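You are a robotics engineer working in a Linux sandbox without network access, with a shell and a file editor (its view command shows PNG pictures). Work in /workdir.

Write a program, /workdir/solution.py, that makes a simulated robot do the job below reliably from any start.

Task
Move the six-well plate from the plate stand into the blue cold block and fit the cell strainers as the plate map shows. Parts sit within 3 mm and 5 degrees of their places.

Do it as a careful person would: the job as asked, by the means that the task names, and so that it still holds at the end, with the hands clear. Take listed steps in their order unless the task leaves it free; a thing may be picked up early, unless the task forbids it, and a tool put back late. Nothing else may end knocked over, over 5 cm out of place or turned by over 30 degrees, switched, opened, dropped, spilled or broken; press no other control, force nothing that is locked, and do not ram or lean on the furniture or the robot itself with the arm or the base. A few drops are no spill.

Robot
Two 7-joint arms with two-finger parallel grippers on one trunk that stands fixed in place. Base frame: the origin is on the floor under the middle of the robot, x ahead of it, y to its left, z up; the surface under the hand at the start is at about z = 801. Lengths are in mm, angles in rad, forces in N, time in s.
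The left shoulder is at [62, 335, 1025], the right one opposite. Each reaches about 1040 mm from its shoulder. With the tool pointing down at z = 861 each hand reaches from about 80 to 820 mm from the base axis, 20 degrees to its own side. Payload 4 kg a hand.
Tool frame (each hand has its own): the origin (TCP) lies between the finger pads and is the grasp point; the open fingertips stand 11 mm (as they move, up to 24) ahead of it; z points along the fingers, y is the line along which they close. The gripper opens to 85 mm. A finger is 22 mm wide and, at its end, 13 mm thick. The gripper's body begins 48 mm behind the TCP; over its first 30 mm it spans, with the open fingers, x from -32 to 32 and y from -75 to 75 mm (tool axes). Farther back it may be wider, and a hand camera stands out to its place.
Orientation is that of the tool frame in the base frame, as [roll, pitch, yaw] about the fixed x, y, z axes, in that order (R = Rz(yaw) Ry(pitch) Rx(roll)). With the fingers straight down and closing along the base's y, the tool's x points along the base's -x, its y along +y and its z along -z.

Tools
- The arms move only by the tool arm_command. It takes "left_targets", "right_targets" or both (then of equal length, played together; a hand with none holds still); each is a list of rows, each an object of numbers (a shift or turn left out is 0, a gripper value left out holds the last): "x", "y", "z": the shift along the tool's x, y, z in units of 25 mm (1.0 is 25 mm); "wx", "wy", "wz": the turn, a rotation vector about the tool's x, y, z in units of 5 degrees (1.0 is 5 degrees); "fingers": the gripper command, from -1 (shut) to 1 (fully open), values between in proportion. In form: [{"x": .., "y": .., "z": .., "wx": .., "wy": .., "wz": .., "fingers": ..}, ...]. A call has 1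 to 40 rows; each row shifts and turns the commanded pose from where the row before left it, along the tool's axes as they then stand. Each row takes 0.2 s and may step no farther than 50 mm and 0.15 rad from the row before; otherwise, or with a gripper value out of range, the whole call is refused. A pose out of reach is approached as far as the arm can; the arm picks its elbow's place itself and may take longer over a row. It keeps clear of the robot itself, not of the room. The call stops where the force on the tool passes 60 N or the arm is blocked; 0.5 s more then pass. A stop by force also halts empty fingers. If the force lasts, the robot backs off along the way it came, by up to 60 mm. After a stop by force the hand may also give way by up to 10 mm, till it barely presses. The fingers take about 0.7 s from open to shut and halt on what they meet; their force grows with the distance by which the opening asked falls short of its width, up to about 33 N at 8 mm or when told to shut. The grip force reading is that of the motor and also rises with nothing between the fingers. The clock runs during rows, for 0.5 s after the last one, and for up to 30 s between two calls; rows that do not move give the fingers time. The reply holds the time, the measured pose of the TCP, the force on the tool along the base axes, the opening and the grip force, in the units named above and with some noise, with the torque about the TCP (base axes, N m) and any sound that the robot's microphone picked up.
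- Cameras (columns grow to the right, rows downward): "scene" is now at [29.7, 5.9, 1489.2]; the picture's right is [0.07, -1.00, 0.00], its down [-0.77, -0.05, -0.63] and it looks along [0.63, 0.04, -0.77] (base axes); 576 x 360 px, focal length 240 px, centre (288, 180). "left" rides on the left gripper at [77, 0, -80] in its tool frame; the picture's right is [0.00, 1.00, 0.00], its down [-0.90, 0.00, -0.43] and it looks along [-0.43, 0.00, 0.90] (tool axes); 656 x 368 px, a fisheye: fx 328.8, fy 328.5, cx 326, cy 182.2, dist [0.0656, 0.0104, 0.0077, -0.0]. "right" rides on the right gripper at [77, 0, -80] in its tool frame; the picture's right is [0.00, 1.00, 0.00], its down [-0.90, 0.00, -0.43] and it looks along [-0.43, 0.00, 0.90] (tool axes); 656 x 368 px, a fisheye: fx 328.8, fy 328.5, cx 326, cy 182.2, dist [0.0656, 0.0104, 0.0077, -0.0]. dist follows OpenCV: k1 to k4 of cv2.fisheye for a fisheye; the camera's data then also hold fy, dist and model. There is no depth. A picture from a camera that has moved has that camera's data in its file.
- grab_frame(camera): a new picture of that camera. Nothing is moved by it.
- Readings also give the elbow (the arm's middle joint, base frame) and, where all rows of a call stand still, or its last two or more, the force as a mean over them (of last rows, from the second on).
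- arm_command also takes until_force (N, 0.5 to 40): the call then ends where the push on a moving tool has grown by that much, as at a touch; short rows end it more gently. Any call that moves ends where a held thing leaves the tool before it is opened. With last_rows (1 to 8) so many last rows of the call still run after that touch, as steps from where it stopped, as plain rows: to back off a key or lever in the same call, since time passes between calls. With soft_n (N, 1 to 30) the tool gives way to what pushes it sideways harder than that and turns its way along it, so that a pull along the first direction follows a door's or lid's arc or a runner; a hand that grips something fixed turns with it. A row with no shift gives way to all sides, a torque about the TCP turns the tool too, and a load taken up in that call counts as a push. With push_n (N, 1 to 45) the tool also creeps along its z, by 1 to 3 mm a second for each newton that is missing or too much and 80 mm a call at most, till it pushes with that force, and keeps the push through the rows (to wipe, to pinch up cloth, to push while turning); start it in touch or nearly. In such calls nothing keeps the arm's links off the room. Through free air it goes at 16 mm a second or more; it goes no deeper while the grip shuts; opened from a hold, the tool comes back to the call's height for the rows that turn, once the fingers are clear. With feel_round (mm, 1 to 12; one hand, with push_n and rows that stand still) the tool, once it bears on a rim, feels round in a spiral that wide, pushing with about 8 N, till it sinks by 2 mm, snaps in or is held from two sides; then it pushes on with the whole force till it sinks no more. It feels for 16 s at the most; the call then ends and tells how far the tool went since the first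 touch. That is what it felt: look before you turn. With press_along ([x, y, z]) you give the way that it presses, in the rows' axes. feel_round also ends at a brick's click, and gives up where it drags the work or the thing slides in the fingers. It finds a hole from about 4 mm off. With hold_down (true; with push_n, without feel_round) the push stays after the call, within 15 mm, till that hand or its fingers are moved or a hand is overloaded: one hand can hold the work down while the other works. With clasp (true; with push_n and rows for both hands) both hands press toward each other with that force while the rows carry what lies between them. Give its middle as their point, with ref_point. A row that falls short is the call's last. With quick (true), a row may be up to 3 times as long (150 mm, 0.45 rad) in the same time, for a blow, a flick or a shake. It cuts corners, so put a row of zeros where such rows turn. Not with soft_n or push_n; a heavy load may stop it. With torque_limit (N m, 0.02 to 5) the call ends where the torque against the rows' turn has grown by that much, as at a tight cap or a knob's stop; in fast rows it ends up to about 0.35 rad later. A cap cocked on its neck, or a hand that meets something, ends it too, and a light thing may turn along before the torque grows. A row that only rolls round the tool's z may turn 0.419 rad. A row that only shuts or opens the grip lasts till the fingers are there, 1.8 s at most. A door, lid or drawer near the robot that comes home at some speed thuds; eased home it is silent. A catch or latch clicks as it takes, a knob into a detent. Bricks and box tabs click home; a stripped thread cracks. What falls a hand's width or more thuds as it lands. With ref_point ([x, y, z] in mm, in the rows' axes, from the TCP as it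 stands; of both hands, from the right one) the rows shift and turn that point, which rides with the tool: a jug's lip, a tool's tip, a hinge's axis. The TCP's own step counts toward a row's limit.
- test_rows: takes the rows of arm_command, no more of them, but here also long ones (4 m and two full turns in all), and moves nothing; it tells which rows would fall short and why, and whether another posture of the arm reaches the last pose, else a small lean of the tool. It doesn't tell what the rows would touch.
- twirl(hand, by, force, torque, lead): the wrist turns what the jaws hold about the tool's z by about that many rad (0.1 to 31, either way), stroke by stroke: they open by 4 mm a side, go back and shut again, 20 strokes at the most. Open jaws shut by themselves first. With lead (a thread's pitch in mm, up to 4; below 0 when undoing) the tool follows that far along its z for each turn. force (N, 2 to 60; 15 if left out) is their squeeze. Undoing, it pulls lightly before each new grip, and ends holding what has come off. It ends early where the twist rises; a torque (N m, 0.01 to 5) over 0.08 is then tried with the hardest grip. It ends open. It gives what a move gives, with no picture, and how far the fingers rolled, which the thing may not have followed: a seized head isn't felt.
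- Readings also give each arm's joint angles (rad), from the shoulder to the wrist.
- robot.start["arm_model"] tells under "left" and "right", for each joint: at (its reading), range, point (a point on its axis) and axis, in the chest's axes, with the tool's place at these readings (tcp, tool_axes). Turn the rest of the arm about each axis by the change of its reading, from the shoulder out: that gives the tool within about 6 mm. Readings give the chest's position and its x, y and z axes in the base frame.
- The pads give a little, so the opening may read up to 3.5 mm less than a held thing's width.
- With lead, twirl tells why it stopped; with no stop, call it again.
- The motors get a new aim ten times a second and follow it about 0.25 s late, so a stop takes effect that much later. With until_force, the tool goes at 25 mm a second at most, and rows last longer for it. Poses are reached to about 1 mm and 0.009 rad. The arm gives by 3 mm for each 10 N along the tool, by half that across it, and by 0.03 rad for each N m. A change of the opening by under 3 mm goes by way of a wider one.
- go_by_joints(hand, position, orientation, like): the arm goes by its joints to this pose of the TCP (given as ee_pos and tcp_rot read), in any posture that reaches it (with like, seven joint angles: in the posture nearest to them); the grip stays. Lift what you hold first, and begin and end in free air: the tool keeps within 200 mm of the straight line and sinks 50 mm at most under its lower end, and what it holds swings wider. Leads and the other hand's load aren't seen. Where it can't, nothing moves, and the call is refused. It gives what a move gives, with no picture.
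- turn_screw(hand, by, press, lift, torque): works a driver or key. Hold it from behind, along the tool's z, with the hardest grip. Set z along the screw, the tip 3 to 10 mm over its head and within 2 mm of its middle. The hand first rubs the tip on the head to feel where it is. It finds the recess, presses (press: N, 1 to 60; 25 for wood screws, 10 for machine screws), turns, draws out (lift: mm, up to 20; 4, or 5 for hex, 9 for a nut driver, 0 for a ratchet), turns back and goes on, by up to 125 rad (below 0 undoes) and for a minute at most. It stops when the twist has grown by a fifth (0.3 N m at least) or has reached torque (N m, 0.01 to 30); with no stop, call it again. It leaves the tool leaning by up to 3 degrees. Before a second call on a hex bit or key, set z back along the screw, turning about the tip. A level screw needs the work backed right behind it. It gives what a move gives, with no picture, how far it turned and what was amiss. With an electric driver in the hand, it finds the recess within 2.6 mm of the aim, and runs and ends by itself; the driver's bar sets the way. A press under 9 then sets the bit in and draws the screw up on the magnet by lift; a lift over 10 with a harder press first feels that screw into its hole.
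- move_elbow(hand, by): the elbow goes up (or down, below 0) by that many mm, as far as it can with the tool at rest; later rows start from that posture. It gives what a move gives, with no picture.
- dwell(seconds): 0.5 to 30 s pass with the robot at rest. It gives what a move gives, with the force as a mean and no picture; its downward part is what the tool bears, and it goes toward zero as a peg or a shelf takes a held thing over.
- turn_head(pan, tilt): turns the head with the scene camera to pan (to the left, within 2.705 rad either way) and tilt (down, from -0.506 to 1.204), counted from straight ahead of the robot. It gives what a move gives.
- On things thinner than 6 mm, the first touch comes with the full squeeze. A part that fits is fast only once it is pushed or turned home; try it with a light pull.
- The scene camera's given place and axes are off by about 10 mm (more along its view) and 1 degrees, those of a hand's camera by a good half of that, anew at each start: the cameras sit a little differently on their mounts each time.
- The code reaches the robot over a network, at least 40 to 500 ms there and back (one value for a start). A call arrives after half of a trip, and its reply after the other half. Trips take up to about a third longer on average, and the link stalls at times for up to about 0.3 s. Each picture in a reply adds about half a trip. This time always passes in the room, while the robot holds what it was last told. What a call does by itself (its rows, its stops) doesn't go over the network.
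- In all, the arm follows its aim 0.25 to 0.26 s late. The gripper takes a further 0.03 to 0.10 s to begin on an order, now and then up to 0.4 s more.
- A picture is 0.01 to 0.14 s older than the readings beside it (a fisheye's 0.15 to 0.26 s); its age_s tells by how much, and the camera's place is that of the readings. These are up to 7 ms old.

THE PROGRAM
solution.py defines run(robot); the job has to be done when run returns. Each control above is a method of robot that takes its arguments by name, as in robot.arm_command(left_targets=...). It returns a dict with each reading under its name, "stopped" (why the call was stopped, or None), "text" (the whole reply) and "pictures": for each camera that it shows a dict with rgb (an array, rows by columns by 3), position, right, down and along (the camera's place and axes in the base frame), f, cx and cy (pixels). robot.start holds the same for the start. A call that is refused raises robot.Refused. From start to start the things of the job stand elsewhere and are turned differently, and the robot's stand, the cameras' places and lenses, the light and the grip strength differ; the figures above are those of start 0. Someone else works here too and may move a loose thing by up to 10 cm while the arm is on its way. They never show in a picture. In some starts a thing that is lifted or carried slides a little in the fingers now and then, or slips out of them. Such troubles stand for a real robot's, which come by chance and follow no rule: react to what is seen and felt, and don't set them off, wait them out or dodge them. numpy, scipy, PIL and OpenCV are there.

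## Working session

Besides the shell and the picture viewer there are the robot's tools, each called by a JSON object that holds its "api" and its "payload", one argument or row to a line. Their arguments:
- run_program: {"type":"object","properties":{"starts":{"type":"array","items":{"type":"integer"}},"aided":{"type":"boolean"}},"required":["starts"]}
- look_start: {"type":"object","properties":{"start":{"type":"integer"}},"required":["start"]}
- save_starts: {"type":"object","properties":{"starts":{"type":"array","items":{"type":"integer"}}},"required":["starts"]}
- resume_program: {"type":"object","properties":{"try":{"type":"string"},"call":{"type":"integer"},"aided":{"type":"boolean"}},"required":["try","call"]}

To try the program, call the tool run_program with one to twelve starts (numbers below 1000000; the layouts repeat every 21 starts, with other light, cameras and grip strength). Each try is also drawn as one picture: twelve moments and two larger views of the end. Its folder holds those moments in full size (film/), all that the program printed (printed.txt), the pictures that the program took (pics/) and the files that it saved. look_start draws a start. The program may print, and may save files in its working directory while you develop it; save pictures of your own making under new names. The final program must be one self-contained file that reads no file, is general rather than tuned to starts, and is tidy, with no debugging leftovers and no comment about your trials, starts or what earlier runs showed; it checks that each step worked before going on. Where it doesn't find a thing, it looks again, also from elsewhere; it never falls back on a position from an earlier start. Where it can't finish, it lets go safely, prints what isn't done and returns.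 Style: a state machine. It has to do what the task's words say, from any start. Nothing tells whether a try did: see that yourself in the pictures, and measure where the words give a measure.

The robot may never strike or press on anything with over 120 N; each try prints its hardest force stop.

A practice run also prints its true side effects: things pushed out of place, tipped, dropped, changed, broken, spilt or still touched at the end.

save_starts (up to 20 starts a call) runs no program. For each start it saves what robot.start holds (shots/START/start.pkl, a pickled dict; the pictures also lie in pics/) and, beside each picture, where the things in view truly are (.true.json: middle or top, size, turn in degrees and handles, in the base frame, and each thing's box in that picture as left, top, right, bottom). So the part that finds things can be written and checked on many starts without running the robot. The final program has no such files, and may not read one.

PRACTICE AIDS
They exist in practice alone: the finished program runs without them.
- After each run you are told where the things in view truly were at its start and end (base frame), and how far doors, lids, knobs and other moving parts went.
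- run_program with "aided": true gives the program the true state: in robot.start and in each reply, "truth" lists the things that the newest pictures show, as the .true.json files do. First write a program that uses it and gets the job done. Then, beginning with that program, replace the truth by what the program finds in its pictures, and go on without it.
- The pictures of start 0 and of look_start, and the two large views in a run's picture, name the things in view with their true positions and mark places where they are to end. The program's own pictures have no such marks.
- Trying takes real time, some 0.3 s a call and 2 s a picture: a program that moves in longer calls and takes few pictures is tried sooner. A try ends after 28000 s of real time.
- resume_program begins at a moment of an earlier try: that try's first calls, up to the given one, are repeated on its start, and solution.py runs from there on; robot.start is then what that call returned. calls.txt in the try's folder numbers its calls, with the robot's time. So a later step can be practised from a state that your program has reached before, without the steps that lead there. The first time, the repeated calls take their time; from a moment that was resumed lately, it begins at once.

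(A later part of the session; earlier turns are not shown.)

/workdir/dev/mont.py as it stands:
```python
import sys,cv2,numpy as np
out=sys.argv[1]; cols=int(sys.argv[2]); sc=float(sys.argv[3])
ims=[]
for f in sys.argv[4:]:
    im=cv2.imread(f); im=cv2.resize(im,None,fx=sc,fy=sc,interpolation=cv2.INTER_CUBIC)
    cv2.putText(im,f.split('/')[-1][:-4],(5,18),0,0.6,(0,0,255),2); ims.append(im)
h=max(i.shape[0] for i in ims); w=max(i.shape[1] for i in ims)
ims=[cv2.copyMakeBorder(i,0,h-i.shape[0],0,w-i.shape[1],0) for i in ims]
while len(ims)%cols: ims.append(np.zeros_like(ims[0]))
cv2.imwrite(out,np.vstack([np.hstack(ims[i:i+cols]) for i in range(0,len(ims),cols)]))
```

```bash
cd /workdir; python3 - <<'E'
import pickle
for s in range(21):
    d=pickle.load(open(f'shots/{s}/start.pkl','rb'))
    print(s,d['left_joint angles'],d['right_joint angles'],[int(v) for v in d['right_elbow']])
E
for s in 0 4 14 8; do echo == $s; grep -A1 "^left go" runs/005_start$s/printed.txt | grep -v "^--" | sed -n '13,30p' | sed 's/ F \[.*//' | paste - - | cut -c1-170; done
python3 dev/mont.py pics/m.png 3 1 runs/005_start14/p[0-36].png runs/005_start14/s0.png runs/005_start4/p[0-36].png runs/005_start4/s0.png
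```

```text
0 [0.476, 0.223, -0.264, 1.038, 0.061, 1.887, 2.426] [0.471, -0.012, 0.01, 1.22, 0.0, 1.934, 2.681] [57, -338, 1444]
1 [0.473, 0.183, -0.216, 1.086, 0.04, 1.876, 2.47] [1.82, -0.166, 1.119, 1.246, 0.161, 1.963, 2.498] [84, -391, 1442]
2 [0.572, 0.194, -0.077, 0.983, 0.016, 1.965, 2.499] [0.536, 0.075, -0.017, 1.208, 0.002, 1.859, 2.59] [88, -318, 1444]
3 [0.611, 0.192, -0.047, 1.07, 0.009, 1.88, 2.487] [0.6, -0.007, 0.117, 1.293, 0.002, 1.855, 2.658] [60, -336, 1445]
4 [0.593, 0.227, -0.11, 1.026, 0.026, 1.89, 2.449] [-0.424, 0.119, 0.614, 1.176, -0.072, 1.868, -2.126] [106, -355, 1442]
5 [0.581, 0.209, -0.105, 1.049, 0.023, 1.885, 2.464] [0.773, -0.028, 0.291, 1.314, 0.009, 1.855, 2.662] [58, -342, 1447]
6 [0.525, -0.005, 0.042, 1.292, 0.0, 1.855, 2.658] [0.604, 0.14, 0.0, 1.134, 0.002, 1.868, 2.538] [110, -302, 1441]
7 [0.503, 0.161, -0.148, 1.11, 0.024, 1.873, 2.499] [0.557, 0.089, -0.007, 1.192, 0.0, 1.861, 2.578] [94, -314, 1444]
8 [0.777, 0.337, 0.04, 0.869, -0.014, 1.936, 2.398] [1.531, -0.141, 0.911, 1.363, 0.115, 1.864, 2.552] [68, -382, 1441]
9 [0.693, 0.26, -0.009, 0.979, 0.002, 1.902, 2.442] [-0.527, 0.115, 0.503, 1.173, -0.058, 1.868, -2.131] [101, -359, 1443]
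10 [0.606, 0.183, -0.044, 1.08, 0.009, 1.878, 2.496] [-0.531, 0.113, 0.419, 1.171, -0.049, 1.866, -2.208] [98, -357, 1444]
11 [0.628, -0.016, 0.148, 1.302, 0.002, 1.855, 2.662] [0.661, 0.243, -0.033, 1.004, 0.009, 1.895, 2.45] [144, -272, 1431]
12 [0.463, 0.18, -0.222, 1.091, 0.04, 1.876, 2.473] [0.513, -0.007, 0.031, 1.293, 0.0, 1.855, 2.66] [61, -336, 1445]
13 [0.492, 0.094, -0.086, 1.187, 0.009, 1.861, 2.567] [0.532, 0.141, -0.089, 1.131, 0.014, 1.869, 2.524] [115, -306, 1437]
14 [0.522, 0.257, -0.251, 0.993, 0.066, 1.899, 2.398] [1.527, -0.199, 0.855, 1.393, 0.155, 1.874, 2.506] [64, -406, 1436]
15 [0.726, 0.258, 0.044, 0.981, -0.012, 1.902, 2.454] [0.564, 0.01, 0.068, 1.278, 0.0, 1.855, 2.646] [63, -332, 1445]
16 [0.705, 0.281, -0.014, 0.949, 0.003, 1.909, 2.424] [1.733, -0.185, 1.026, 1.361, 0.166, 1.871, 2.478] [79, -402, 1438]
17 [0.668, -0.03, 0.194, 1.316, 0.005, 1.855, 2.669] [0.581, 0.201, -0.096, 1.059, 0.021, 1.881, 2.473] [134, -289, 1439]
18 [0.394, 0.127, -0.236, 1.152, 0.031, 1.866, 2.522] [0.824, -0.033, 0.34, 1.318, 0.012, 1.855, 2.66] [55, -343, 1447]
19 [0.499, 0.152, -0.141, 1.121, 0.023, 1.871, 2.51] [1.772, -0.194, 1.049, 1.361, 0.176, 1.874, 2.463] [82, -400, 1440]
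20 [0.574, 0.112, -0.007, 1.166, 0.0, 1.864, 2.559] [0.63, 0.208, -0.037, 1.049, 0.009, 1.885, 2.478] [135, -283, 1436]
== 0
left go [ 400.  250. 1100.] err [ 0.5 -1.5  2.4] rot [-0.2  -0.4  -0.18]	left go [ 493.  260. 1159.] err [-0.3  1.6 -1.4] rot [ 0.05  0.29 -0.04]
p0 [-0.051, -0.274, -0.298, 2.168, 0.534, 0.307, -0.712] [-55.0, 330.0, 1427.5]	left go [ 593.  260. 1179.] err [-2.5 -3.   0.7] rot [-0.23 -0.06 -0.01]
p1 [0.028, -0.016, -0.208, 1.822, 0.398, 0.48, -0.511] [52.2, 334.1, 1443.8]	left go [ 673.  260. 1159.] err [ 0.9  1.  -0.5] rot [-0.07  0.11 -0.06]
p2 [0.007, 0.267, -0.208, 1.426, 0.25, 0.773, -0.304] [169.4, 332.4, 1430.8]	left go [ 703.  260. 1119.] err [ 0.7 -0.1 -0.7] rot [ 0.08 -0.23 -0.07]
p3 [0.016, 0.433, -0.209, 1.23, 0.227, 0.948, -0.262] [234.2, 334.8, 1405.7]	left go [ 703.  310. 1119.] err [ 0.  -0.2  0.5] rot [0.27 0.23 0.05]
p4 [-0.093, 0.428, -0.222, 1.232, 0.171, 0.949, -0.145] [233.8, 352.2, 1410.1]	left go [ 703.  220. 1119.] err [-0.8 -0.7  0.4] rot [ 0.08  0.23 -0.07]
p5 [0.113, 0.452, -0.187, 1.19, 0.26, 0.986, -0.346] [243.5, 314.7, 1403.4]	left go [ 748.  260. 1094.] err [0.6 0.  0.6] rot [-0.27 -0.4  -0.11]
p6 [0.026, 0.552, -0.192, 1.115, 0.225, 0.939, -0.246] [279.9, 330.8, 1385.6]	left go [ 543.  260. 1159.] err [ 1.4 -0.3  1.4] rot [-0.17  0.17 -0.12]
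left go [ 300.  450. 1150.] err [-0.7 -0.4 -2.2] rot [ 0.2  -0.4   0.21]	s0 None None
== 4
left go [ 400.  250. 1100.] err [-0.4  1.1 -0.1] rot [-0.42 -0.01  0.11]	left go [ 482.9  143.9 1159. ] err [ 0.2  0.  -1.3] rot [0.39 0.07 0.03]
p0 [1.735, 0.518, 1.166, 1.567, 0.552, 1.246, -1.59] [34.0, 118.3, 1390.7]	left go [ 553.6  214.6 1179. ] err [-0.3  0.3  0.3] rot [0.04 0.04 0.16]
p1 [1.461, 0.428, 1.122, 1.484, 0.496, 1.161, -1.365] [88.5, 150.1, 1405.6]	left go [ 610.1  271.1 1159. ] err [-0.8 -2.5  0.4] rot [-0.11  0.21  0.04]
p2 [1.052, 0.438, 0.967, 1.325, 0.232, 1.155, -1.044] [157.3, 175.2, 1404.1]	left go [ 631.4  292.4 1119. ] err [ 0.8  0.6 -0.5] rot [0.15 0.31 0.23]
p3 [0.817, 0.492, 0.862, 1.262, 0.051, 1.176, -0.885] [207.3, 184.8, 1391.3]	left go [ 596.   327.7 1119. ] err [ 0.3 -0.3 -1. ] rot [-0.07 -0.31  0.04]
p4 [0.873, 0.375, 0.897, 1.431, 0.127, 1.093, -0.89] [171.9, 213.1, 1417.6]	left go [ 659.6  264.1 1119. ] err [-0.2  0.8 -2. ] rot [ 0.14 -0.03 -0.09]
p5 [0.777, 0.574, 0.826, 1.129, 0.012, 1.236, -0.902] [230.0, 171.4, 1374.8]	left go [ 663.2  324.2 1094. ] err [-0.6 -1.   1.9] rot [ 0.02  0.02 -0.06]
p6 [0.707, 0.548, 0.841, 1.25, -0.009, 1.105, -0.81] [234.3, 193.7, 1382.1]	left go [ 518.2  179.2 1159. ] err [1.8 0.3 0.7] rot [-0.26  0.15 -0.13]
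left go [ 300.  450. 1150.] err [ 1.3 -2.2  0.5] rot [ 0.02 -0.06  0.31]	s0 None None
== 14
left go [ 400.  250. 1100.] err [0.3 0.4 1. ] rot [-0.02  0.29 -0.12]	left go [ 543.  210. 1159.] err [ 1.8  0.3 -0.3] rot [ 0.08 -0.11  0.13]
p0 [0.503, -0.089, 0.012, 2.046, 1.072, 0.475, -1.3] [27.8, 351.3, 1444.8]	left go [ 643.  210. 1179.] err [-0.4 -0.5 -0.4] rot [ 0.2   0.23 -0.04]
p1 [0.417, 0.127, 0.091, 1.67, 0.506, 0.531, -0.661] [108.1, 313.4, 1444.2]	left go [ 723.  210. 1159.] err [ 0.5 -1.5  0.9] rot [-0.16 -0.   -0.02]
p2 [0.225, 0.405, -0.042, 1.218, 0.243, 0.846, -0.356] [223.3, 300.6, 1413.9]	left go [ 753.  210. 1119.] err [-0.3  0.4 -0.2] rot [-0.02 -0.29  0.1 ]
p3 [0.19, 0.576, -0.063, 0.983, 0.182, 1.045, -0.283] [284.3, 293.5, 1378.5]	left go [ 753.  260. 1119.] err [0.3 0.4 0.7] rot [-0.02  0.11 -0.01]
p4 [0.089, 0.562, -0.082, 1.004, 0.14, 1.04, -0.185] [282.7, 315.4, 1379.0]	left go [ 753.  170. 1119.] err [0.  0.7 0.3] rot [ 0.18  0.11 -0.18]
p5 [0.267, 0.611, -0.047, 0.918, 0.201, 1.093, -0.337] [295.2, 271.1, 1369.0]	left go [ 798.  210. 1094.] err [-0.5  0.6  0.3] rot [ 0.02 -0.17  0.13]
p6 [0.18, 0.709, -0.058, 0.82, 0.169, 1.075, -0.255] [330.7, 285.1, 1344.7]	left go [ 593.  210. 1159.] err [ 1.4 -0.9  1.1] rot [ 0.17 -0.06  0.  ]
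left go [ 300.  450. 1150.] err [ 0.5  0.  -2.6] rot [-0.31 -0.    0.05]	s0 None None
== 8
left go [ 400.  250. 1100.] err [ 1.   1.5 -2.6] rot [-0.26  0.14 -0.22]	left go [ 517.9  108.9 1159. ] err [-0.7 -2.5 -0.1] rot [ 0.17 -0.15 -0.  ]
p0 [1.649, 0.695, 1.274, 1.389, 0.323, 1.239, -1.408] [46.4, 55.9, 1343.4]	left go [ 588.6  179.6 1179. ] err [-1.1  1.9 -0.2] rot [-0.05  0.03  0.07]
p1 [1.388, 0.593, 1.204, 1.318, 0.278, 1.175, -1.216] [115.6, 97.5, 1367.5]	left go [ 645.1  236.1 1159. ] err [-0.7 -1.7  0.4] rot [-0.03  0.38  0.01]
p2 [1.007, 0.583, 1.025, 1.143, 0.072, 1.234, -0.972] [194.3, 135.5, 1373.9]	left go [ 666.4  257.4 1119. ] err [1.2 0.9 1.3] rot [ 0.34 -0.23  0.03]
p3 [0.803, 0.621, 0.918, 1.079, -0.068, 1.264, -0.86] [237.9, 156.6, 1363.6]	left go [ 631.   292.7 1119. ] err [ 0.6 -1.5 -0.1] rot [-0.19 -0.19 -0.08]
p4 [0.862, 0.51, 0.949, 1.271, -0.009, 1.169, -0.846] [201.0, 174.8, 1392.8]	left go [ 694.6  229.1 1119. ] err [-0.4  1.1 -0.6] rot [-0.03  0.14 -0.38]
p5 [0.742, 0.705, 0.874, 0.909, -0.108, 1.353, -0.88] [270.0, 148.0, 1342.7]	left go [ 698.2  289.2 1094. ] err [-1.4 -0.3 -0.1] rot [-0.22  0.11 -0.07]
p6 [0.702, 0.677, 0.904, 1.066, -0.133, 1.206, -0.794] [270.5, 163.6, 1348.4]	left go [ 553.2  144.2 1159. ] err [ 2.8 -2.  -1.4] rot [0.11 0.19 0.07]
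left go [ 300.  450. 1150.] err [ 0.2  1.8 -0.3] rot [-0.02 -0.5  -0.1 ]	s0 None None
```

View /workdir/pics/m.png

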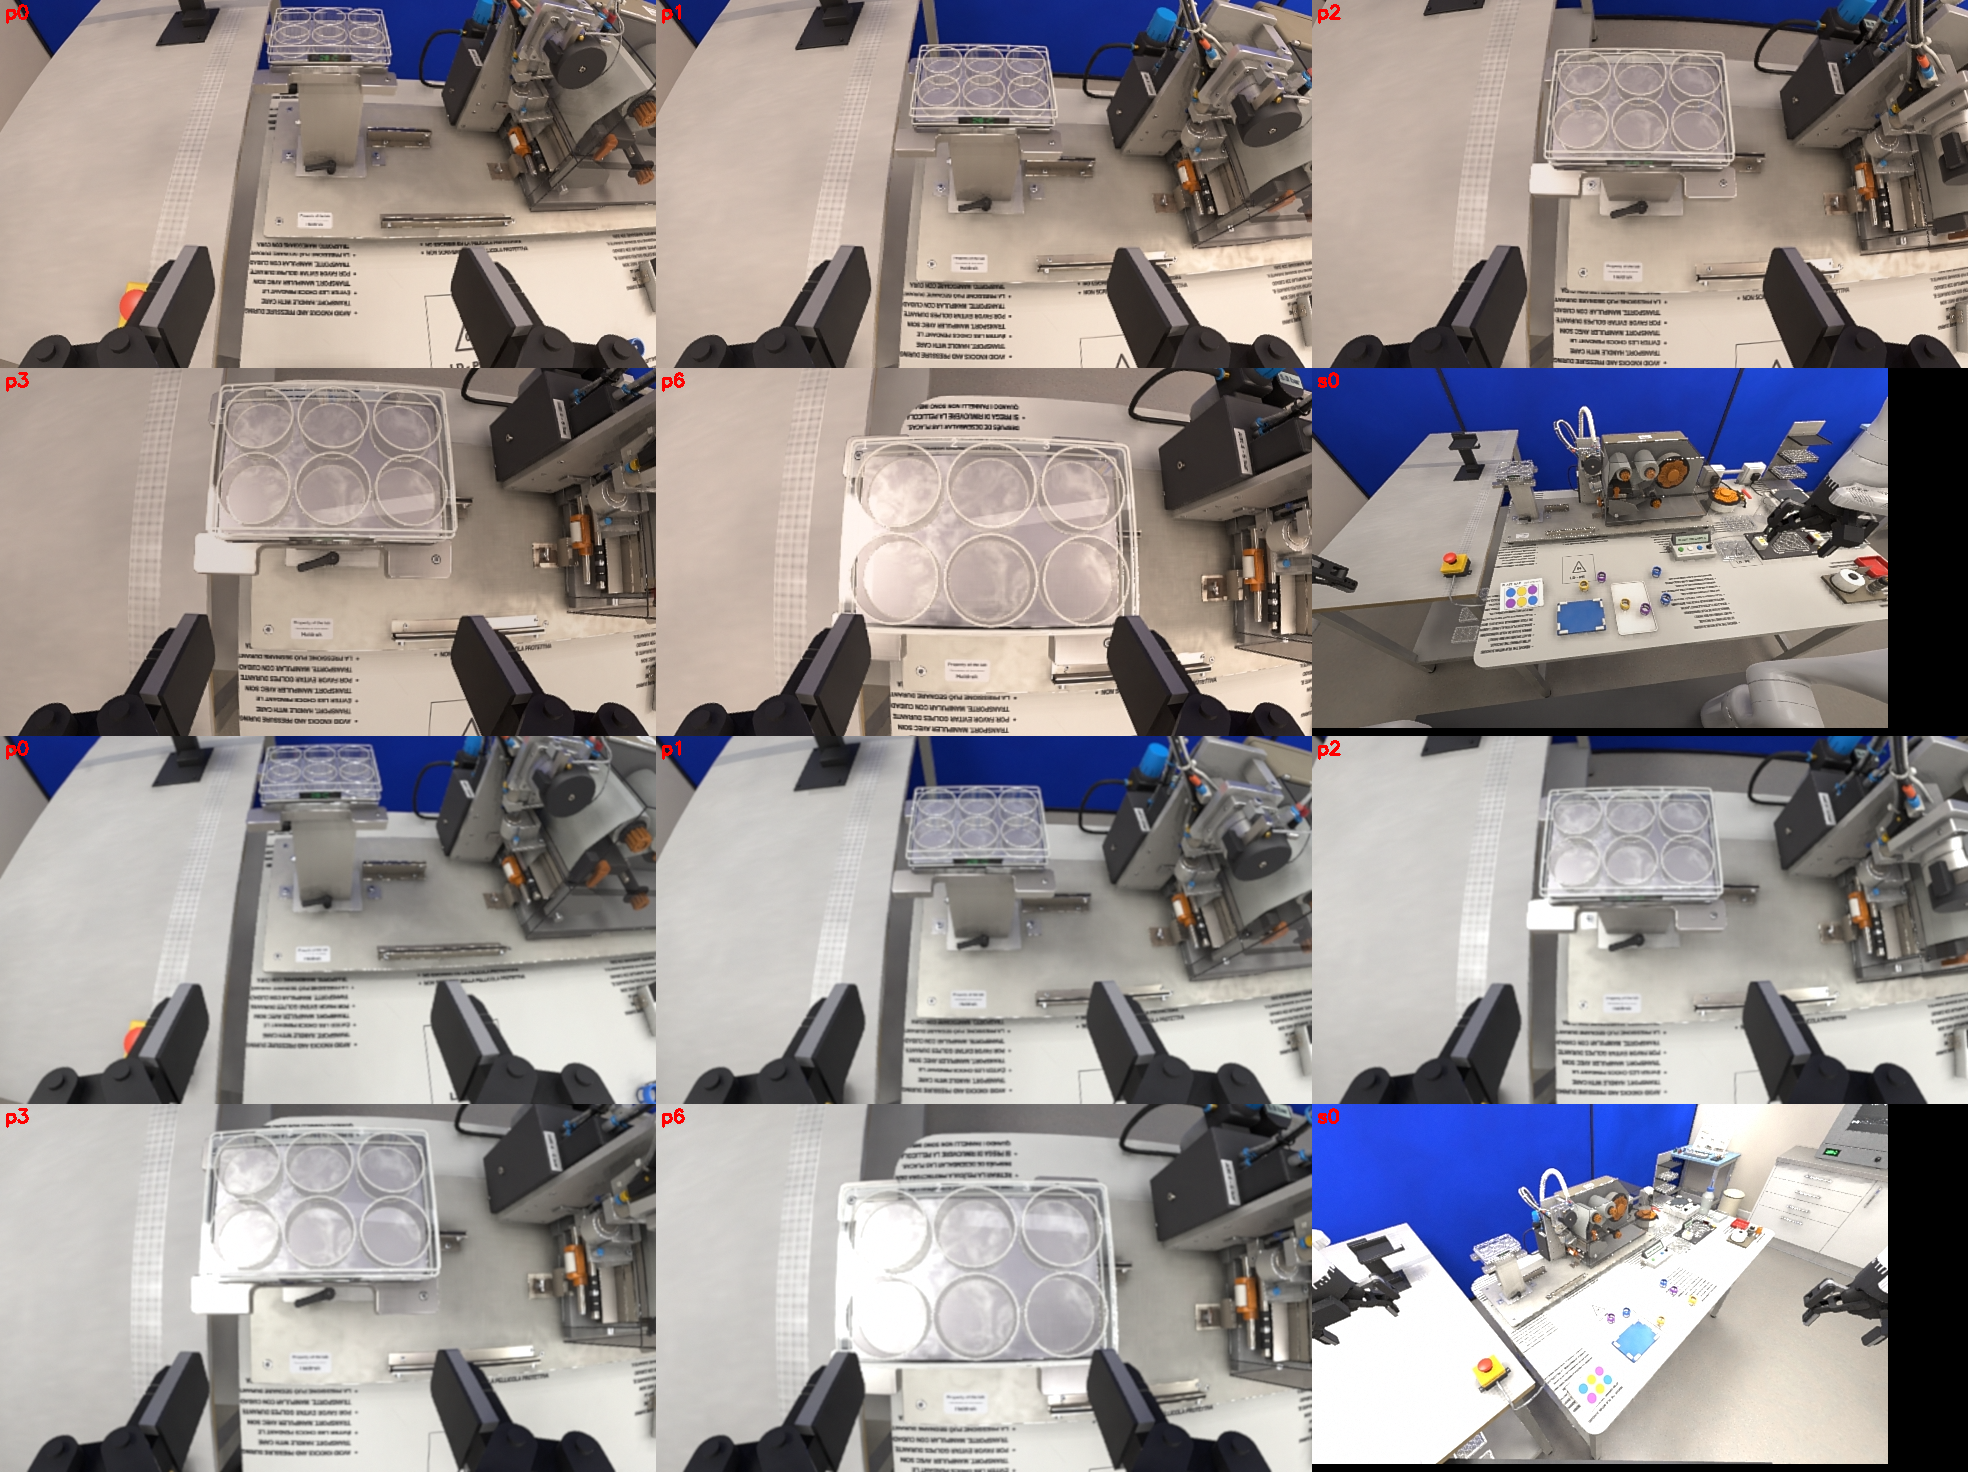

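```bash
cd /workdir; cat > dev/v0.py <<'E'
import math, pickle, itertools, time
import numpy as np, cv2
from scipy.spatial.transform import Rotation as Rot
from scipy.optimize import least_squares
from scipy import ndimage

class View:
    def __init__(self, pic, mount=None):
        self.rgb=np.ascontiguousarray(pic['rgb'])
        self.p0=np.array(pic['position'],float)
        u,_,vt=np.linalg.svd(np.column_stack([pic['right'],pic['down'],pic['along']]))
        self.R0=u@vt
        self.f=np.array([pic['f'],pic.get('fy',pic['f'])],float)
        self.c=np.array([pic['cx'],pic['cy']],float)
        self.k=np.array(pic['dist'],float) if pic.get('model')=='fisheye' else None
        self.mount(np.zeros(6) if mount is None else mount)
    def mount(self,m):
        self.p=self.p0+self.R0@m[:3]; self.R=self.R0@Rot.from_rotvec(m[3:]).as_matrix()
    def project(self,X):
        q=(np.asarray(X,float)-self.p)@self.R
        if self.k is None:
            uv=q[...,:2]/np.maximum(q[...,2:],1e-3)
        else:
            r=np.maximum(np.hypot(q[...,0],q[...,1]),1e-9); t=np.arctan2(r,q[...,2]); t2=t*t; k=self.k
            uv=q[...,:2]*(t*(1+t2*(k[0]+t2*(k[1]+t2*(k[2]+t2*k[3]))))/r)[...,None]
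        return uv*self.f+self.c
    def local_rays(self,uv):
        d=(np.asarray(uv,float)-self.c)/self.f
        if self.k is None:
            q=np.concatenate([d,np.ones_like(d[...,:1])],-1); return q/np.linalg.norm(q,axis=-1,keepdims=True)
        r=np.maximum(np.linalg.norm(d,axis=-1),1e-9); t=r.copy(); k=self.k
        for _ in range(12):
            t2=t*t; t=r/(1+t2*(k[0]+t2*(k[1]+t2*(k[2]+t2*k[3]))))
        return np.concatenate([d*(np.sin(t)/r)[...,None],np.cos(t)[...,None]],-1)
    def rays(self,uv): return self.local_rays(uv)@self.R.T
    def on_plane(self,uv,z):
        d=self.rays(uv); return self.p+d*((z-self.p[2])/d[...,2])[...,None]
    def free(self,uv):
        h,w=self.rgb.shape[:2]; u,v=uv[...,0],uv[...,1]
        ok=(u>2)&(u<w-3)&(v>2)&(v<h-3)
        if self.k is not None:
            s=np.abs(u-self.c[0])
            ok&=~((v>230)&(s>95)&(s<175+1.4*(v-230)))
        return ok
    def flat(self,x0,y0,nx,ny,res,z,img=None):
        X=np.stack(np.broadcast_arrays((x0+res*np.arange(nx))[None,:],(y0+res*np.arange(ny))[:,None],z),-1)
        uv=self.project(X).astype(np.float32)
        return cv2.remap(self.rgb if img is None else img,uv[...,0],uv[...,1],cv2.INTER_CUBIC),self.free(uv)&((X-self.p)@self.R[:,2]>0)

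def load(d,n,cam=None,mount=None):
    r=pickle.load(open(f'{d}/{n}.pkl','rb')); cam=cam or list(r['pictures'])[0]
    v=View(r['pictures'][cam],mount); v.state=r.get('state'); v.truth=r.get('truth'); return v

def calibrate(views,centre,z=800.,verbose=False):
    m=np.zeros(6); half=260; res=1.0; n=int(2*half/res); x0,y0=centre[0]-half,centre[1]-half
    P=12
    for win,scale in((18,2.0),(4,0.4)):
        flats=[]
        for v in views:
            v.mount(m)
            g,ok=v.flat(x0,y0,n,n,res,z,cv2.cvtColor(v.rgb,cv2.COLOR_RGB2GRAY).astype(np.float32))
            g=cv2.GaussianBlur(g,(0,0),1.0)-cv2.GaussianBlur(g,(0,0),5)
            ok=cv2.erode(ok.astype(np.uint8),np.ones((2*P+3,2*P+3),np.uint8))
            b=P+win+1; ok[:b]=0; ok[-b:]=0; ok[:,:b]=0; ok[:,-b:]=0
            flats.append((g,ok))
        pairs=[]
        for i,j in itertools.combinations(range(len(views)),2):
            (a,oa),(b,ob)=flats[i],flats[j]
            pts=cv2.goodFeaturesToTrack(a,120,0.02,9,mask=oa&ob,blockSize=7)
            if pts is None: continue
            A,B=[],[]
            for x,y in pts[:,0].astype(int):
                s=cv2.matchTemplate(b[y-P-win:y+P+win+1,x-P-win:x+P+win+1],a[y-P:y+P+1,x-P:x+P+1],cv2.TM_CCOEFF_NORMED)
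                _,best,_,(u,w)=cv2.minMaxLoc(s)
                if best<0.8 or not(0<u<2*win and 0<w<2*win): continue
                du=0.5*(s[w,u-1]-s[w,u+1])/(s[w,u-1]-2*best+s[w,u+1]-1e-9); dw=0.5*(s[w-1,u]-s[w+1,u])/(s[w-1,u]-2*best+s[w+1,u]-1e-9)
                A.append((x0+res*x,y0+res*y,z)); B.append((x0+res*(x+u+du-win),y0+res*(y+w+dw-win),z))
            if len(A)>3:
                ra=(np.array(A)-views[i].p)@views[i].R; rb=(np.array(B)-views[j].p)@views[j].R
                pairs.append((views[i],ra,views[j],rb))
        def hit(v,r,zz):
            d=r@v.R.T; return (v.p+d*((zz-v.p[2])/d[:,2:]))[:,:2]
        def resid(x):
            for v in views: v.mount(x[:6])
            return np.concatenate([(hit(a,ra,x[6])-hit(b,rb,x[6])).ravel() for a,ra,b,rb in pairs]+[0.3*x[:3]/5,0.3*x[3:6]/0.01])
        x=np.r_[m,z]
        for sc in (scale*2,scale):
            s=least_squares(resid,x,loss='cauchy',f_scale=sc,x_scale=[1,1,1,.003,.003,.003,1]); x=s.x
        m,z=x[:6],x[6]
        r=np.abs(resid(x))
        if verbose: print(len(r)//2,'med',np.median(r).round(3),'inl',(r<0.5).mean().round(2),m[:3].round(2),np.degrees(m[3:]).round(3),round(z,2))
    return m,z
E
cat > dev/t1.py <<'E'
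from v0 import *
M={}
for s in (0,4,14,8):
    d=f'/workdir/runs/005_start{s}'
    for c in 'lr':
        if s==4 and c=='r': continue
        V=[load(d,f'{c}c{i}') for i in range(6)]
        B=V[5].on_plane(V[5].c,800)
        t=time.time(); print(s,c); M[s,c]=calibrate(V,B,verbose=True)[0]
        print('  sub'); calibrate([V[0],V[2],V[4]],B,verbose=True); calibrate([V[1],V[3],V[5]],B,verbose=True); print(time.time()-t)
pickle.dump(M,open('M.pkl','wb'))
E
cd dev; python3 t1.py
```

```text
0 l
1031 med 1.173 inl 0.25 [ 2.12 -0.94  1.76] [ 0.018 -0.206  0.191] 803.08
682 med 0.183 inl 0.77 [ 2.42 -0.5   2.82] [ 0.109 -0.289  0.364] 800.67
  sub
257 med 1.713 inl 0.16 [ 33.36 -46.63 133.72] [ -1.59  -10.289  22.483] 712.46
138 med 0.77 inl 0.34 [ 3.15 -2.87  4.79] [-1.162 -0.397 -0.14 ] 834.17
153 med 1.256 inl 0.22 [-2.03 -4.67 13.52] [-0.321 -0.569  3.256] 791.89
86 med 0.079 inl 0.87 [ 2.23 -1.12  3.28] [ 0.056 -0.254  0.196] 800.61
3.170285224914551
0 r
455 med 1.262 inl 0.22 [-0.53 -0.16  3.29] [ 0.318  0.488 -0.561] 813.77
294 med 0.425 inl 0.55 [-0.45 -1.12  2.12] [-0.074  0.416  0.064] 819.77
  sub
130 med 1.195 inl 0.33 [-10.79 -24.81  84.17] [ 6.0000e-03  4.3450e+00 -1.1636e+01] 762.41
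57 med 0.431 inl 0.52 [-0.39 -2.54 -3.91] [-0.759  0.434 -0.011] 825.18
43 med 1.179 inl 0.23 [ -8.3  -19.74  22.43] [-2.793  3.544  0.038] 799.51
32 med 0.377 inl 0.59 [  4.72 -26.99  33.81] [-4.215  1.116 -0.192] 797.72
2.3643617630004883
4 l
608 med 0.655 inl 0.43 [ 3.09 -1.31 -1.33] [-0.258  0.281  0.756] 800.0
441 med 0.2 inl 0.79 [ 2.78 -0.88 -1.71] [-0.205  0.345  0.824] 799.2
  sub
127 med 1.294 inl 0.22 [  7.47 -21.34  66.37] [ 0.492 -1.244  5.025] 745.54
59 med 0.287 inl 0.69 [ 24.36 -49.02 129.7 ] [ 0.064 -6.028 16.64 ] 667.52
115 med 0.436 inl 0.54 [ 3.02  0.97 -4.82] [-0.026  0.491  0.262] 802.9
92 med 0.149 inl 0.85 [ 2.26  0.13 -3.3 ] [-0.077  0.588  0.501] 800.39
2.4030725955963135
14 l
1120 med 0.625 inl 0.43 [-3.3   1.15  5.99] [ 0.138  0.549 -0.827] 801.32
907 med 0.135 inl 0.83 [-4.43  1.01  6.76] [ 0.156  0.738 -0.747] 799.07
  sub
263 med 0.669 inl 0.39 [-4.26  0.13  8.18] [ 0.053  0.851 -1.5  ] 800.17
227 med 0.071 inl 0.86 [-4.93  3.82  0.65] [ 0.272  1.003 -1.596] 803.66
187 med 1.381 inl 0.17 [ -2.34 -31.66 124.79] [ -1.909 -10.138  22.067] 701.99
126 med 0.255 inl 0.63 [-3.81 -5.24 30.2 ] [-0.117 -1.36   3.336] 782.65
2.886615514755249
14 r
380 med 0.865 inl 0.25 [-3.8  -0.49 13.23] [-0.175 -0.778  0.491] 804.28
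321 med 0.19 inl 0.69 [-5.21 -0.08 14.63] [ 0.054 -0.376 -0.285] 798.03
  sub
115 med 0.76 inl 0.27 [ 7.99 14.35  2.62] [ 0.06  -4.256  6.327] 856.12
93 med 0.207 inl 0.8 [ 10.61  20.32 -28.36] [ 0.089 -5.708 12.233] 855.65
23 med 0.951 inl 0.22 [ -7.19 -15.95  28.14] [-2.512  1.087 -0.619] 798.08
15 med 0.27 inl 0.67 [-12.53  -3.91  -0.5 ] [-2.95   0.526  0.077] 837.63
2.2660152912139893
8 l
451 med 1.186 inl 0.25 [ 1.67 -0.6  15.91] [-1.236 -0.164  0.034] 801.39
335 med 0.18 inl 0.81 [ 0.47  1.32 16.13] [-0.91   0.052  0.241] 799.15
  sub
89 med 0.997 inl 0.18 [  1.64 -15.71  79.26] [-0.123 -0.158  0.409] 757.59
44 med 0.28 inl 0.73 [  2.71 -24.56 105.97] [-0.249 -0.206 -0.074] 738.52
81 med 2.157 inl 0.14 [ 16.57 -14.67  42.64] [-2.875 -5.289  1.845] 788.58
47 med 0.308 inl 0.69 [ 3.82 -1.14 21.31] [-1.089 -0.816 -0.233] 799.51
2.3967201709747314
8 r
474 med 1.081 inl 0.28 [ 5.49 -5.21 -7.31] [-0.719 -0.76   0.125] 816.92
312 med 0.391 inl 0.57 [ 2.54 -3.98 -8.37] [-0.525 -0.13  -0.521] 818.79
  sub
92 med 0.43 inl 0.54 [ 0.42 -7.13 -4.09] [-0.957  0.426 -1.529] 816.97
71 med 0.225 inl 0.8 [ 1.69 -7.1  -2.89] [-0.825  0.226 -1.765] 815.66
73 med 1.731 inl 0.28 [ 10.1  -14.53  13.16] [-0.954 -0.643 -0.046] 797.73
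52 med 0.663 inl 0.47 [3.25 2.13 1.03] [ 1.625 -0.158  0.901] 815.58
2.701770782470703
```

```bash
cd /workdir/dev; python3 - <<'E'
s=open('v0.py').read()
i=s.index("        def hit(v,r,zz)")
s=s[:i]+'''        def parts(x):
            for v in views: v.mount(x[:6])
            across,height,base=[],[],[]
            for a,ra,b,rb in pairs:
                da=ra@a.R.T; db=rb@b.R.T; da=da[:,:2]/da[:,2:]; db=db[:,:2]/db[:,2:]
                r=a.p[:2]+da*(x[6]-a.p[2])-b.p[:2]-db*(x[6]-b.p[2])
                e=da-db; L=np.linalg.norm(e,axis=1); e/=L[:,None]
                across.append(r[:,0]*e[:,1]-r[:,1]*e[:,0]); height.append((r*e).sum(1)); base.append(L)
            return map(np.concatenate,(across,height,base))
        def resid(x,flat):
            ac,h,L=parts(x)
            return np.concatenate([ac,h[flat]])
        def solve(x,flat,sc):
            def f(x):
                r=resid(x,flat)/sc
                return np.r_[np.sign(r)*np.sqrt(np.log1p(r*r)),x[:3]/2,x[3:6]/0.004,(x[6]-800)/2]
            return least_squares(f,x,x_scale=[1,1,1,.003,.003,.003,1],max_nfev=40)
        x=np.r_[m,z]
        none=np.zeros(sum(len(p[1]) for p in pairs),bool)
        x=solve(x,none,scale).x; x=solve(x,none,scale/3).x
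        ac,h,L=parts(x)
        if verbose: print('   epi',np.median(np.abs(ac)).round(3),x[:3].round(2),np.degrees(x[3:6]).round(3),np.percentile((x[6]-h/L)[np.abs(ac)<0.5],[10,25,50,75,90]).round(1))
        m,z=x[:6],x[6]
        zz=(z-h/L); good=(np.abs(ac)<0.5)
        cand=np.arange(788,808,0.5); z=cand[np.argmax([(good&(np.abs(zz-c)<1.5)).sum() for c in cand])]
        flat=good&(np.abs(zz-z)*L<1.0)
        x=solve(np.r_[m,z],flat,scale/3).x; m,z=x[:6],x[6]
        if verbose: print(len(ac),flat.sum(),'med',np.median(np.abs(resid(x,flat))).round(3),m[:3].round(2),np.degrees(m[3:]).round(3),round(z,2))
    return m,z
'''
s=s.replace("((18,2.0),(4,0.4))","((20,1.5),(8,0.6))")
open('v0.py','w').write(s)
E
sed -i 's/; calibrate(\[V\[1\],V\[3\],V\[5\]\],B,verbose=True)//; s/print(.  sub.); calibrate(\[V\[0\],V\[2\],V\[4\]\],B,verbose=True);//; s/^         *print(time/        print(time/' t1.py; python3 t1.py; cd ..; python3 dev/mont.py pics/m.png 3 0.9 runs/005_start0/rc?.png runs/005_start8/lc?.png
```

```text
0 l
   epi 0.206 [ 2.11 -0.92  2.84] [ 0.031 -0.238  0.32 ] [800.2 800.6 802.3 819.6 826.9]
1038 428 med 0.185 [ 2.17 -0.75  2.73] [ 0.054 -0.256  0.365] 800.69
   epi 0.147 [ 2.16 -0.75  2.91] [ 0.076 -0.239  0.332] [799.9 800.3 800.8 812.1 819.5]
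802 480 med 0.154 [ 2.27 -0.62  2.81] [ 0.084 -0.271  0.383] 800.6
2.541665554046631
0 r
   epi 0.268 [-0.14 -0.28  2.68] [ 0.189  0.378 -0.144] [797.1 798.9 815.6 819.  821.5]
456 119 med 0.237 [-0.33 -0.25  2.27] [ 0.182  0.412 -0.172] 798.7
   epi 0.224 [-0.51 -0.15  2.33] [ 0.201  0.431 -0.166] [797.6 798.8 804.7 816.9 819.5]
361 135 med 0.186 [-0.79 -0.03  1.87] [ 0.205  0.472 -0.184] 799.06
2.30623459815979
4 l
   epi 0.204 [ 2.56 -1.27 -1.41] [-0.274  0.382  0.76 ] [798.5 798.9 799.7 818.1 819.5]
626 311 med 0.188 [ 2.68 -1.08 -1.56] [-0.238  0.354  0.797] 799.03
   epi 0.106 [ 2.86 -1.12 -1.52] [-0.247  0.331  0.789] [798.7 799.  799.2 800.4 817.7]
526 350 med 0.08 [ 2.86 -1.   -1.65] [-0.228  0.334  0.779] 799.12
2.4299755096435547
14 l
   epi 0.147 [-4.49  1.06  6.72] [ 0.164  0.74  -0.712] [798.6 798.9 799.4 813.3 818.6]
1112 634 med 0.135 [-4.55  0.97  6.83] [ 0.151  0.752 -0.732] 799.0
   epi 0.12 [-4.54  0.91  6.78] [ 0.143  0.757 -0.748] [798.5 798.7 799.  803.1 816.2]
1043 708 med 0.105 [-4.59  0.82  6.9 ] [ 0.129  0.765 -0.757] 798.87
2.528477191925049
14 r
   epi 0.173 [-5.4   0.12 14.38] [ 0.077 -0.329 -0.361] [797.4 797.9 802.9 817.1 818.3]
396 171 med 0.144 [-5.3   0.02 14.6 ] [ 0.069 -0.349 -0.334] 797.81
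   epi 0.132 [-5.44  0.1  14.7 ] [ 0.1   -0.312 -0.413] [797.1 797.4 797.7 810.4 817.1]
364 202 med 0.104 [-5.37 -0.02 14.91] [ 0.088 -0.327 -0.387] 797.42
1.9091942310333252
8 l
   epi 0.213 [ 0.36  1.51 15.78] [-0.914  0.075  0.211] [799.1 799.4 800.3 818.  819.5]
516 251 med 0.188 [ 0.46  1.58 15.96] [-0.881  0.043  0.265] 799.31
   epi 0.139 [ 0.46  1.38 15.99] [-0.916  0.056  0.235] [798.8 799.1 799.5 805.4 818.5]
428 273 med 0.122 [ 0.53  1.47 16.01] [-0.894  0.04   0.255] 799.15
1.7233827114105225
8 r
   epi 0.262 [ 2.24 -3.48 -8.22] [-0.389 -0.071 -0.618] [798.9 800.5 816.4 818.7 820.1]
470 110 med 0.258 [ 2.16 -3.16 -8.35] [-0.343 -0.061 -0.637] 799.35
   epi 0.2 [ 2.08 -3.49 -8.33] [-0.384 -0.049 -0.65 ] [798.9 799.1 802.1 816.3 818.9]
366 157 med 0.158 [ 2.01 -3.28 -8.37] [-0.358 -0.049 -0.638] 799.4
1.9061379432678223
```

View /workdir/pics/m.png

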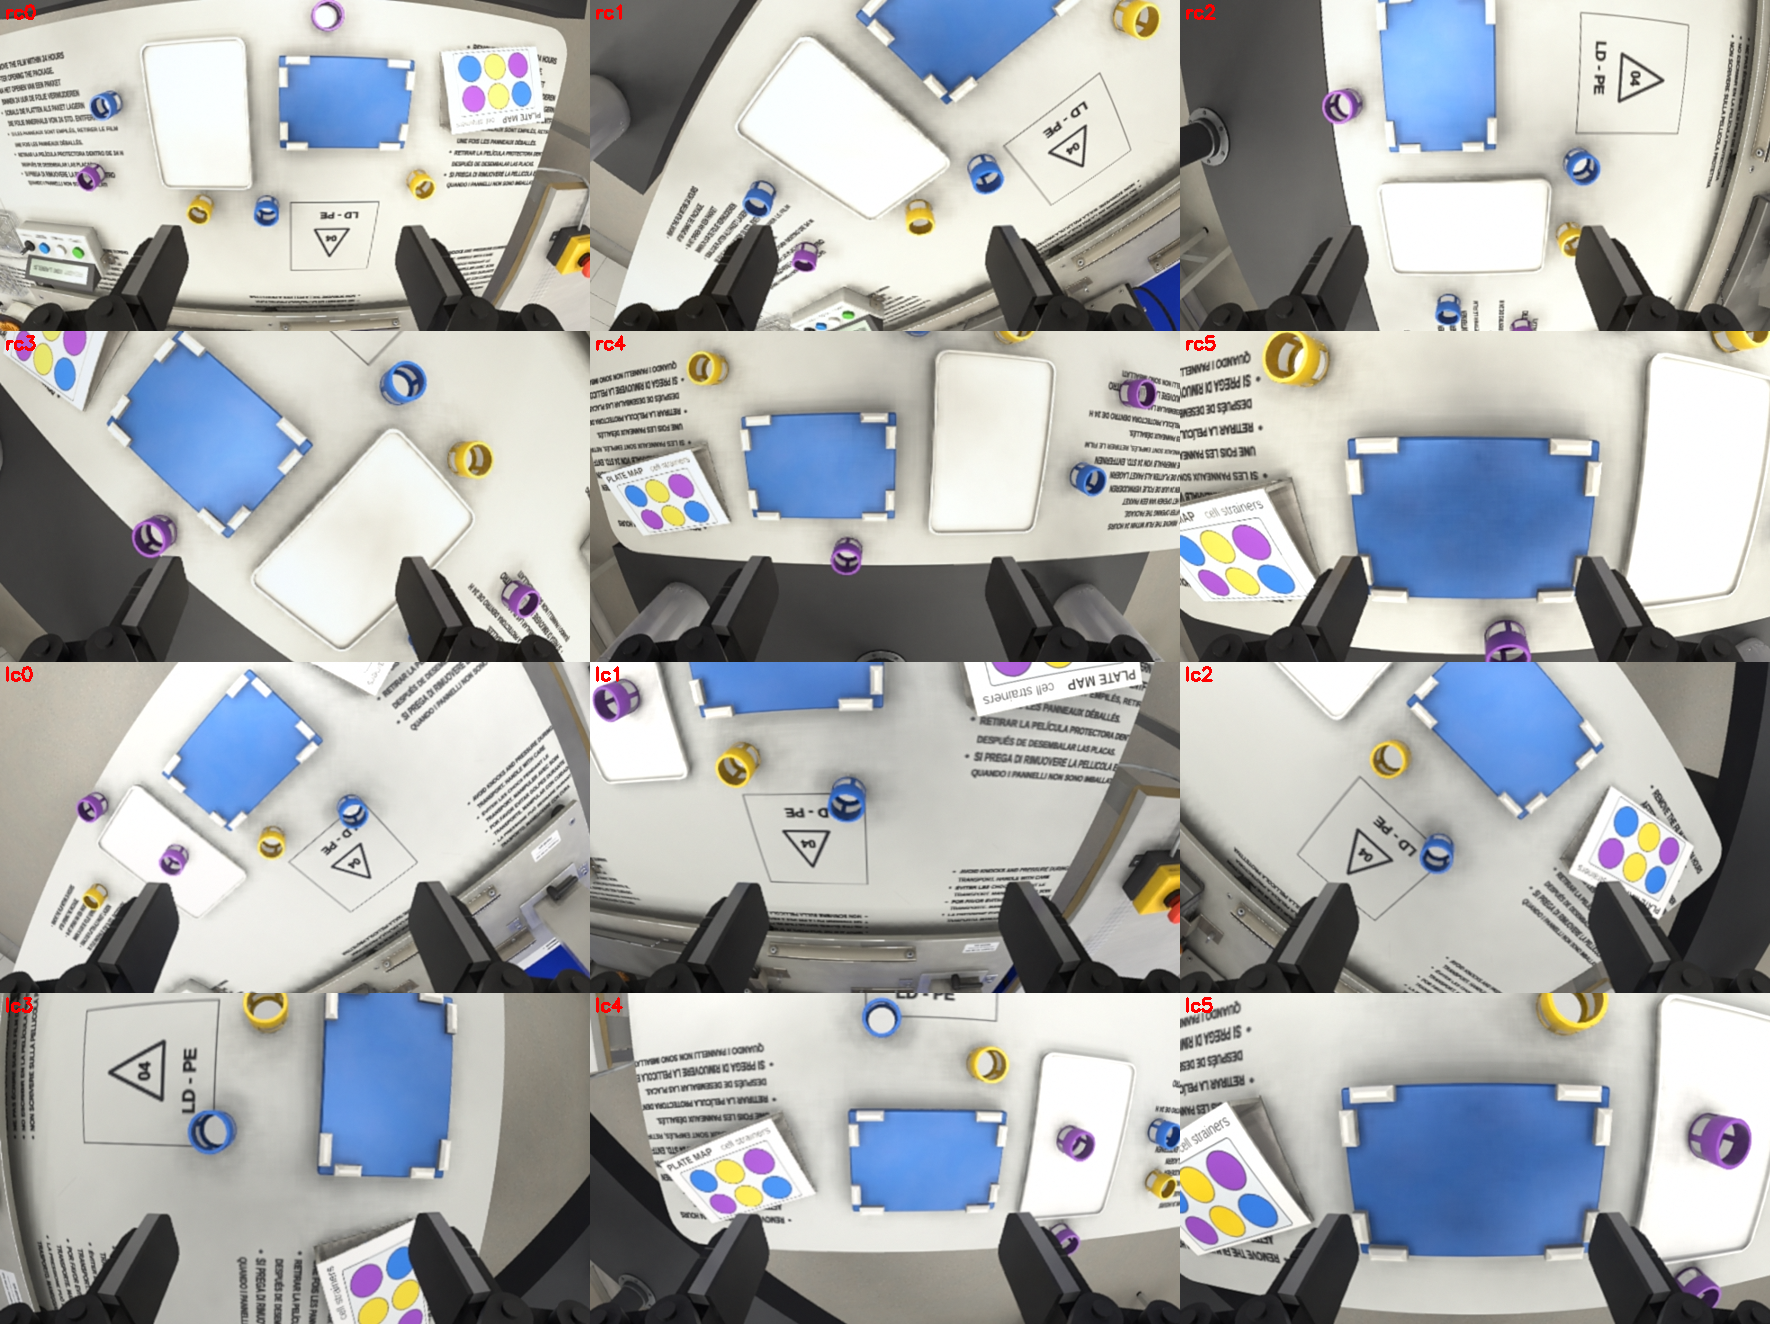

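```bash
cd /workdir/dev; cat > t2.py <<'E'
from v0 import *
M=pickle.load(open('M.pkl','rb'))
out=[]
for (s,c) in [(0,'l'),(14,'r'),(8,'l')]:
    v=load(f'/workdir/runs/005_start{s}',f'{c}c1',mount=M[s,c])
    h={'l':'left','r':'right'}[c]
    p=np.array(v.state[h+'_ee_pos']); R=Rot.from_euler('xyz',v.state[h+'_tcp_rot']).as_matrix(); w=v.state[h+'_width']/2
    print(R.T@(v.p0-p), w)
    S=4; im=cv2.resize(v.rgb[:,:,::-1],None,fx=S,fy=S,interpolation=cv2.INTER_CUBIC); im=(255*(im/255.)**0.6).astype(np.uint8)
    for sg in(1,-1):
        for a,b in [((11,w,11),(11,w+13,11)),((11,w,11),(-11,w,11)),((-11,w,11),(-11,w,-26)),((11,w,11),(11,w,-26))]:
            X=np.linspace(a,b,12)*[1,sg,1]
            for u in v.project(X@R.T+p): cv2.circle(im,tuple(((u+.5)*S-.5).round().astype(int)),1,(0,0,255),-1)
    out.append(im[225*S:,90*S:570*S])
cv2.imwrite('../pics/z.png',np.vstack(out))
E
python3 t2.py
```

```text
[ 77.01112726  -0.44220851 -80.08839322] 42.65
[ 7.72141462e+01  4.01504549e-02 -7.94998365e+01] 42.6
[ 77.4720606    0.42784172 -79.70487299] 42.4
```

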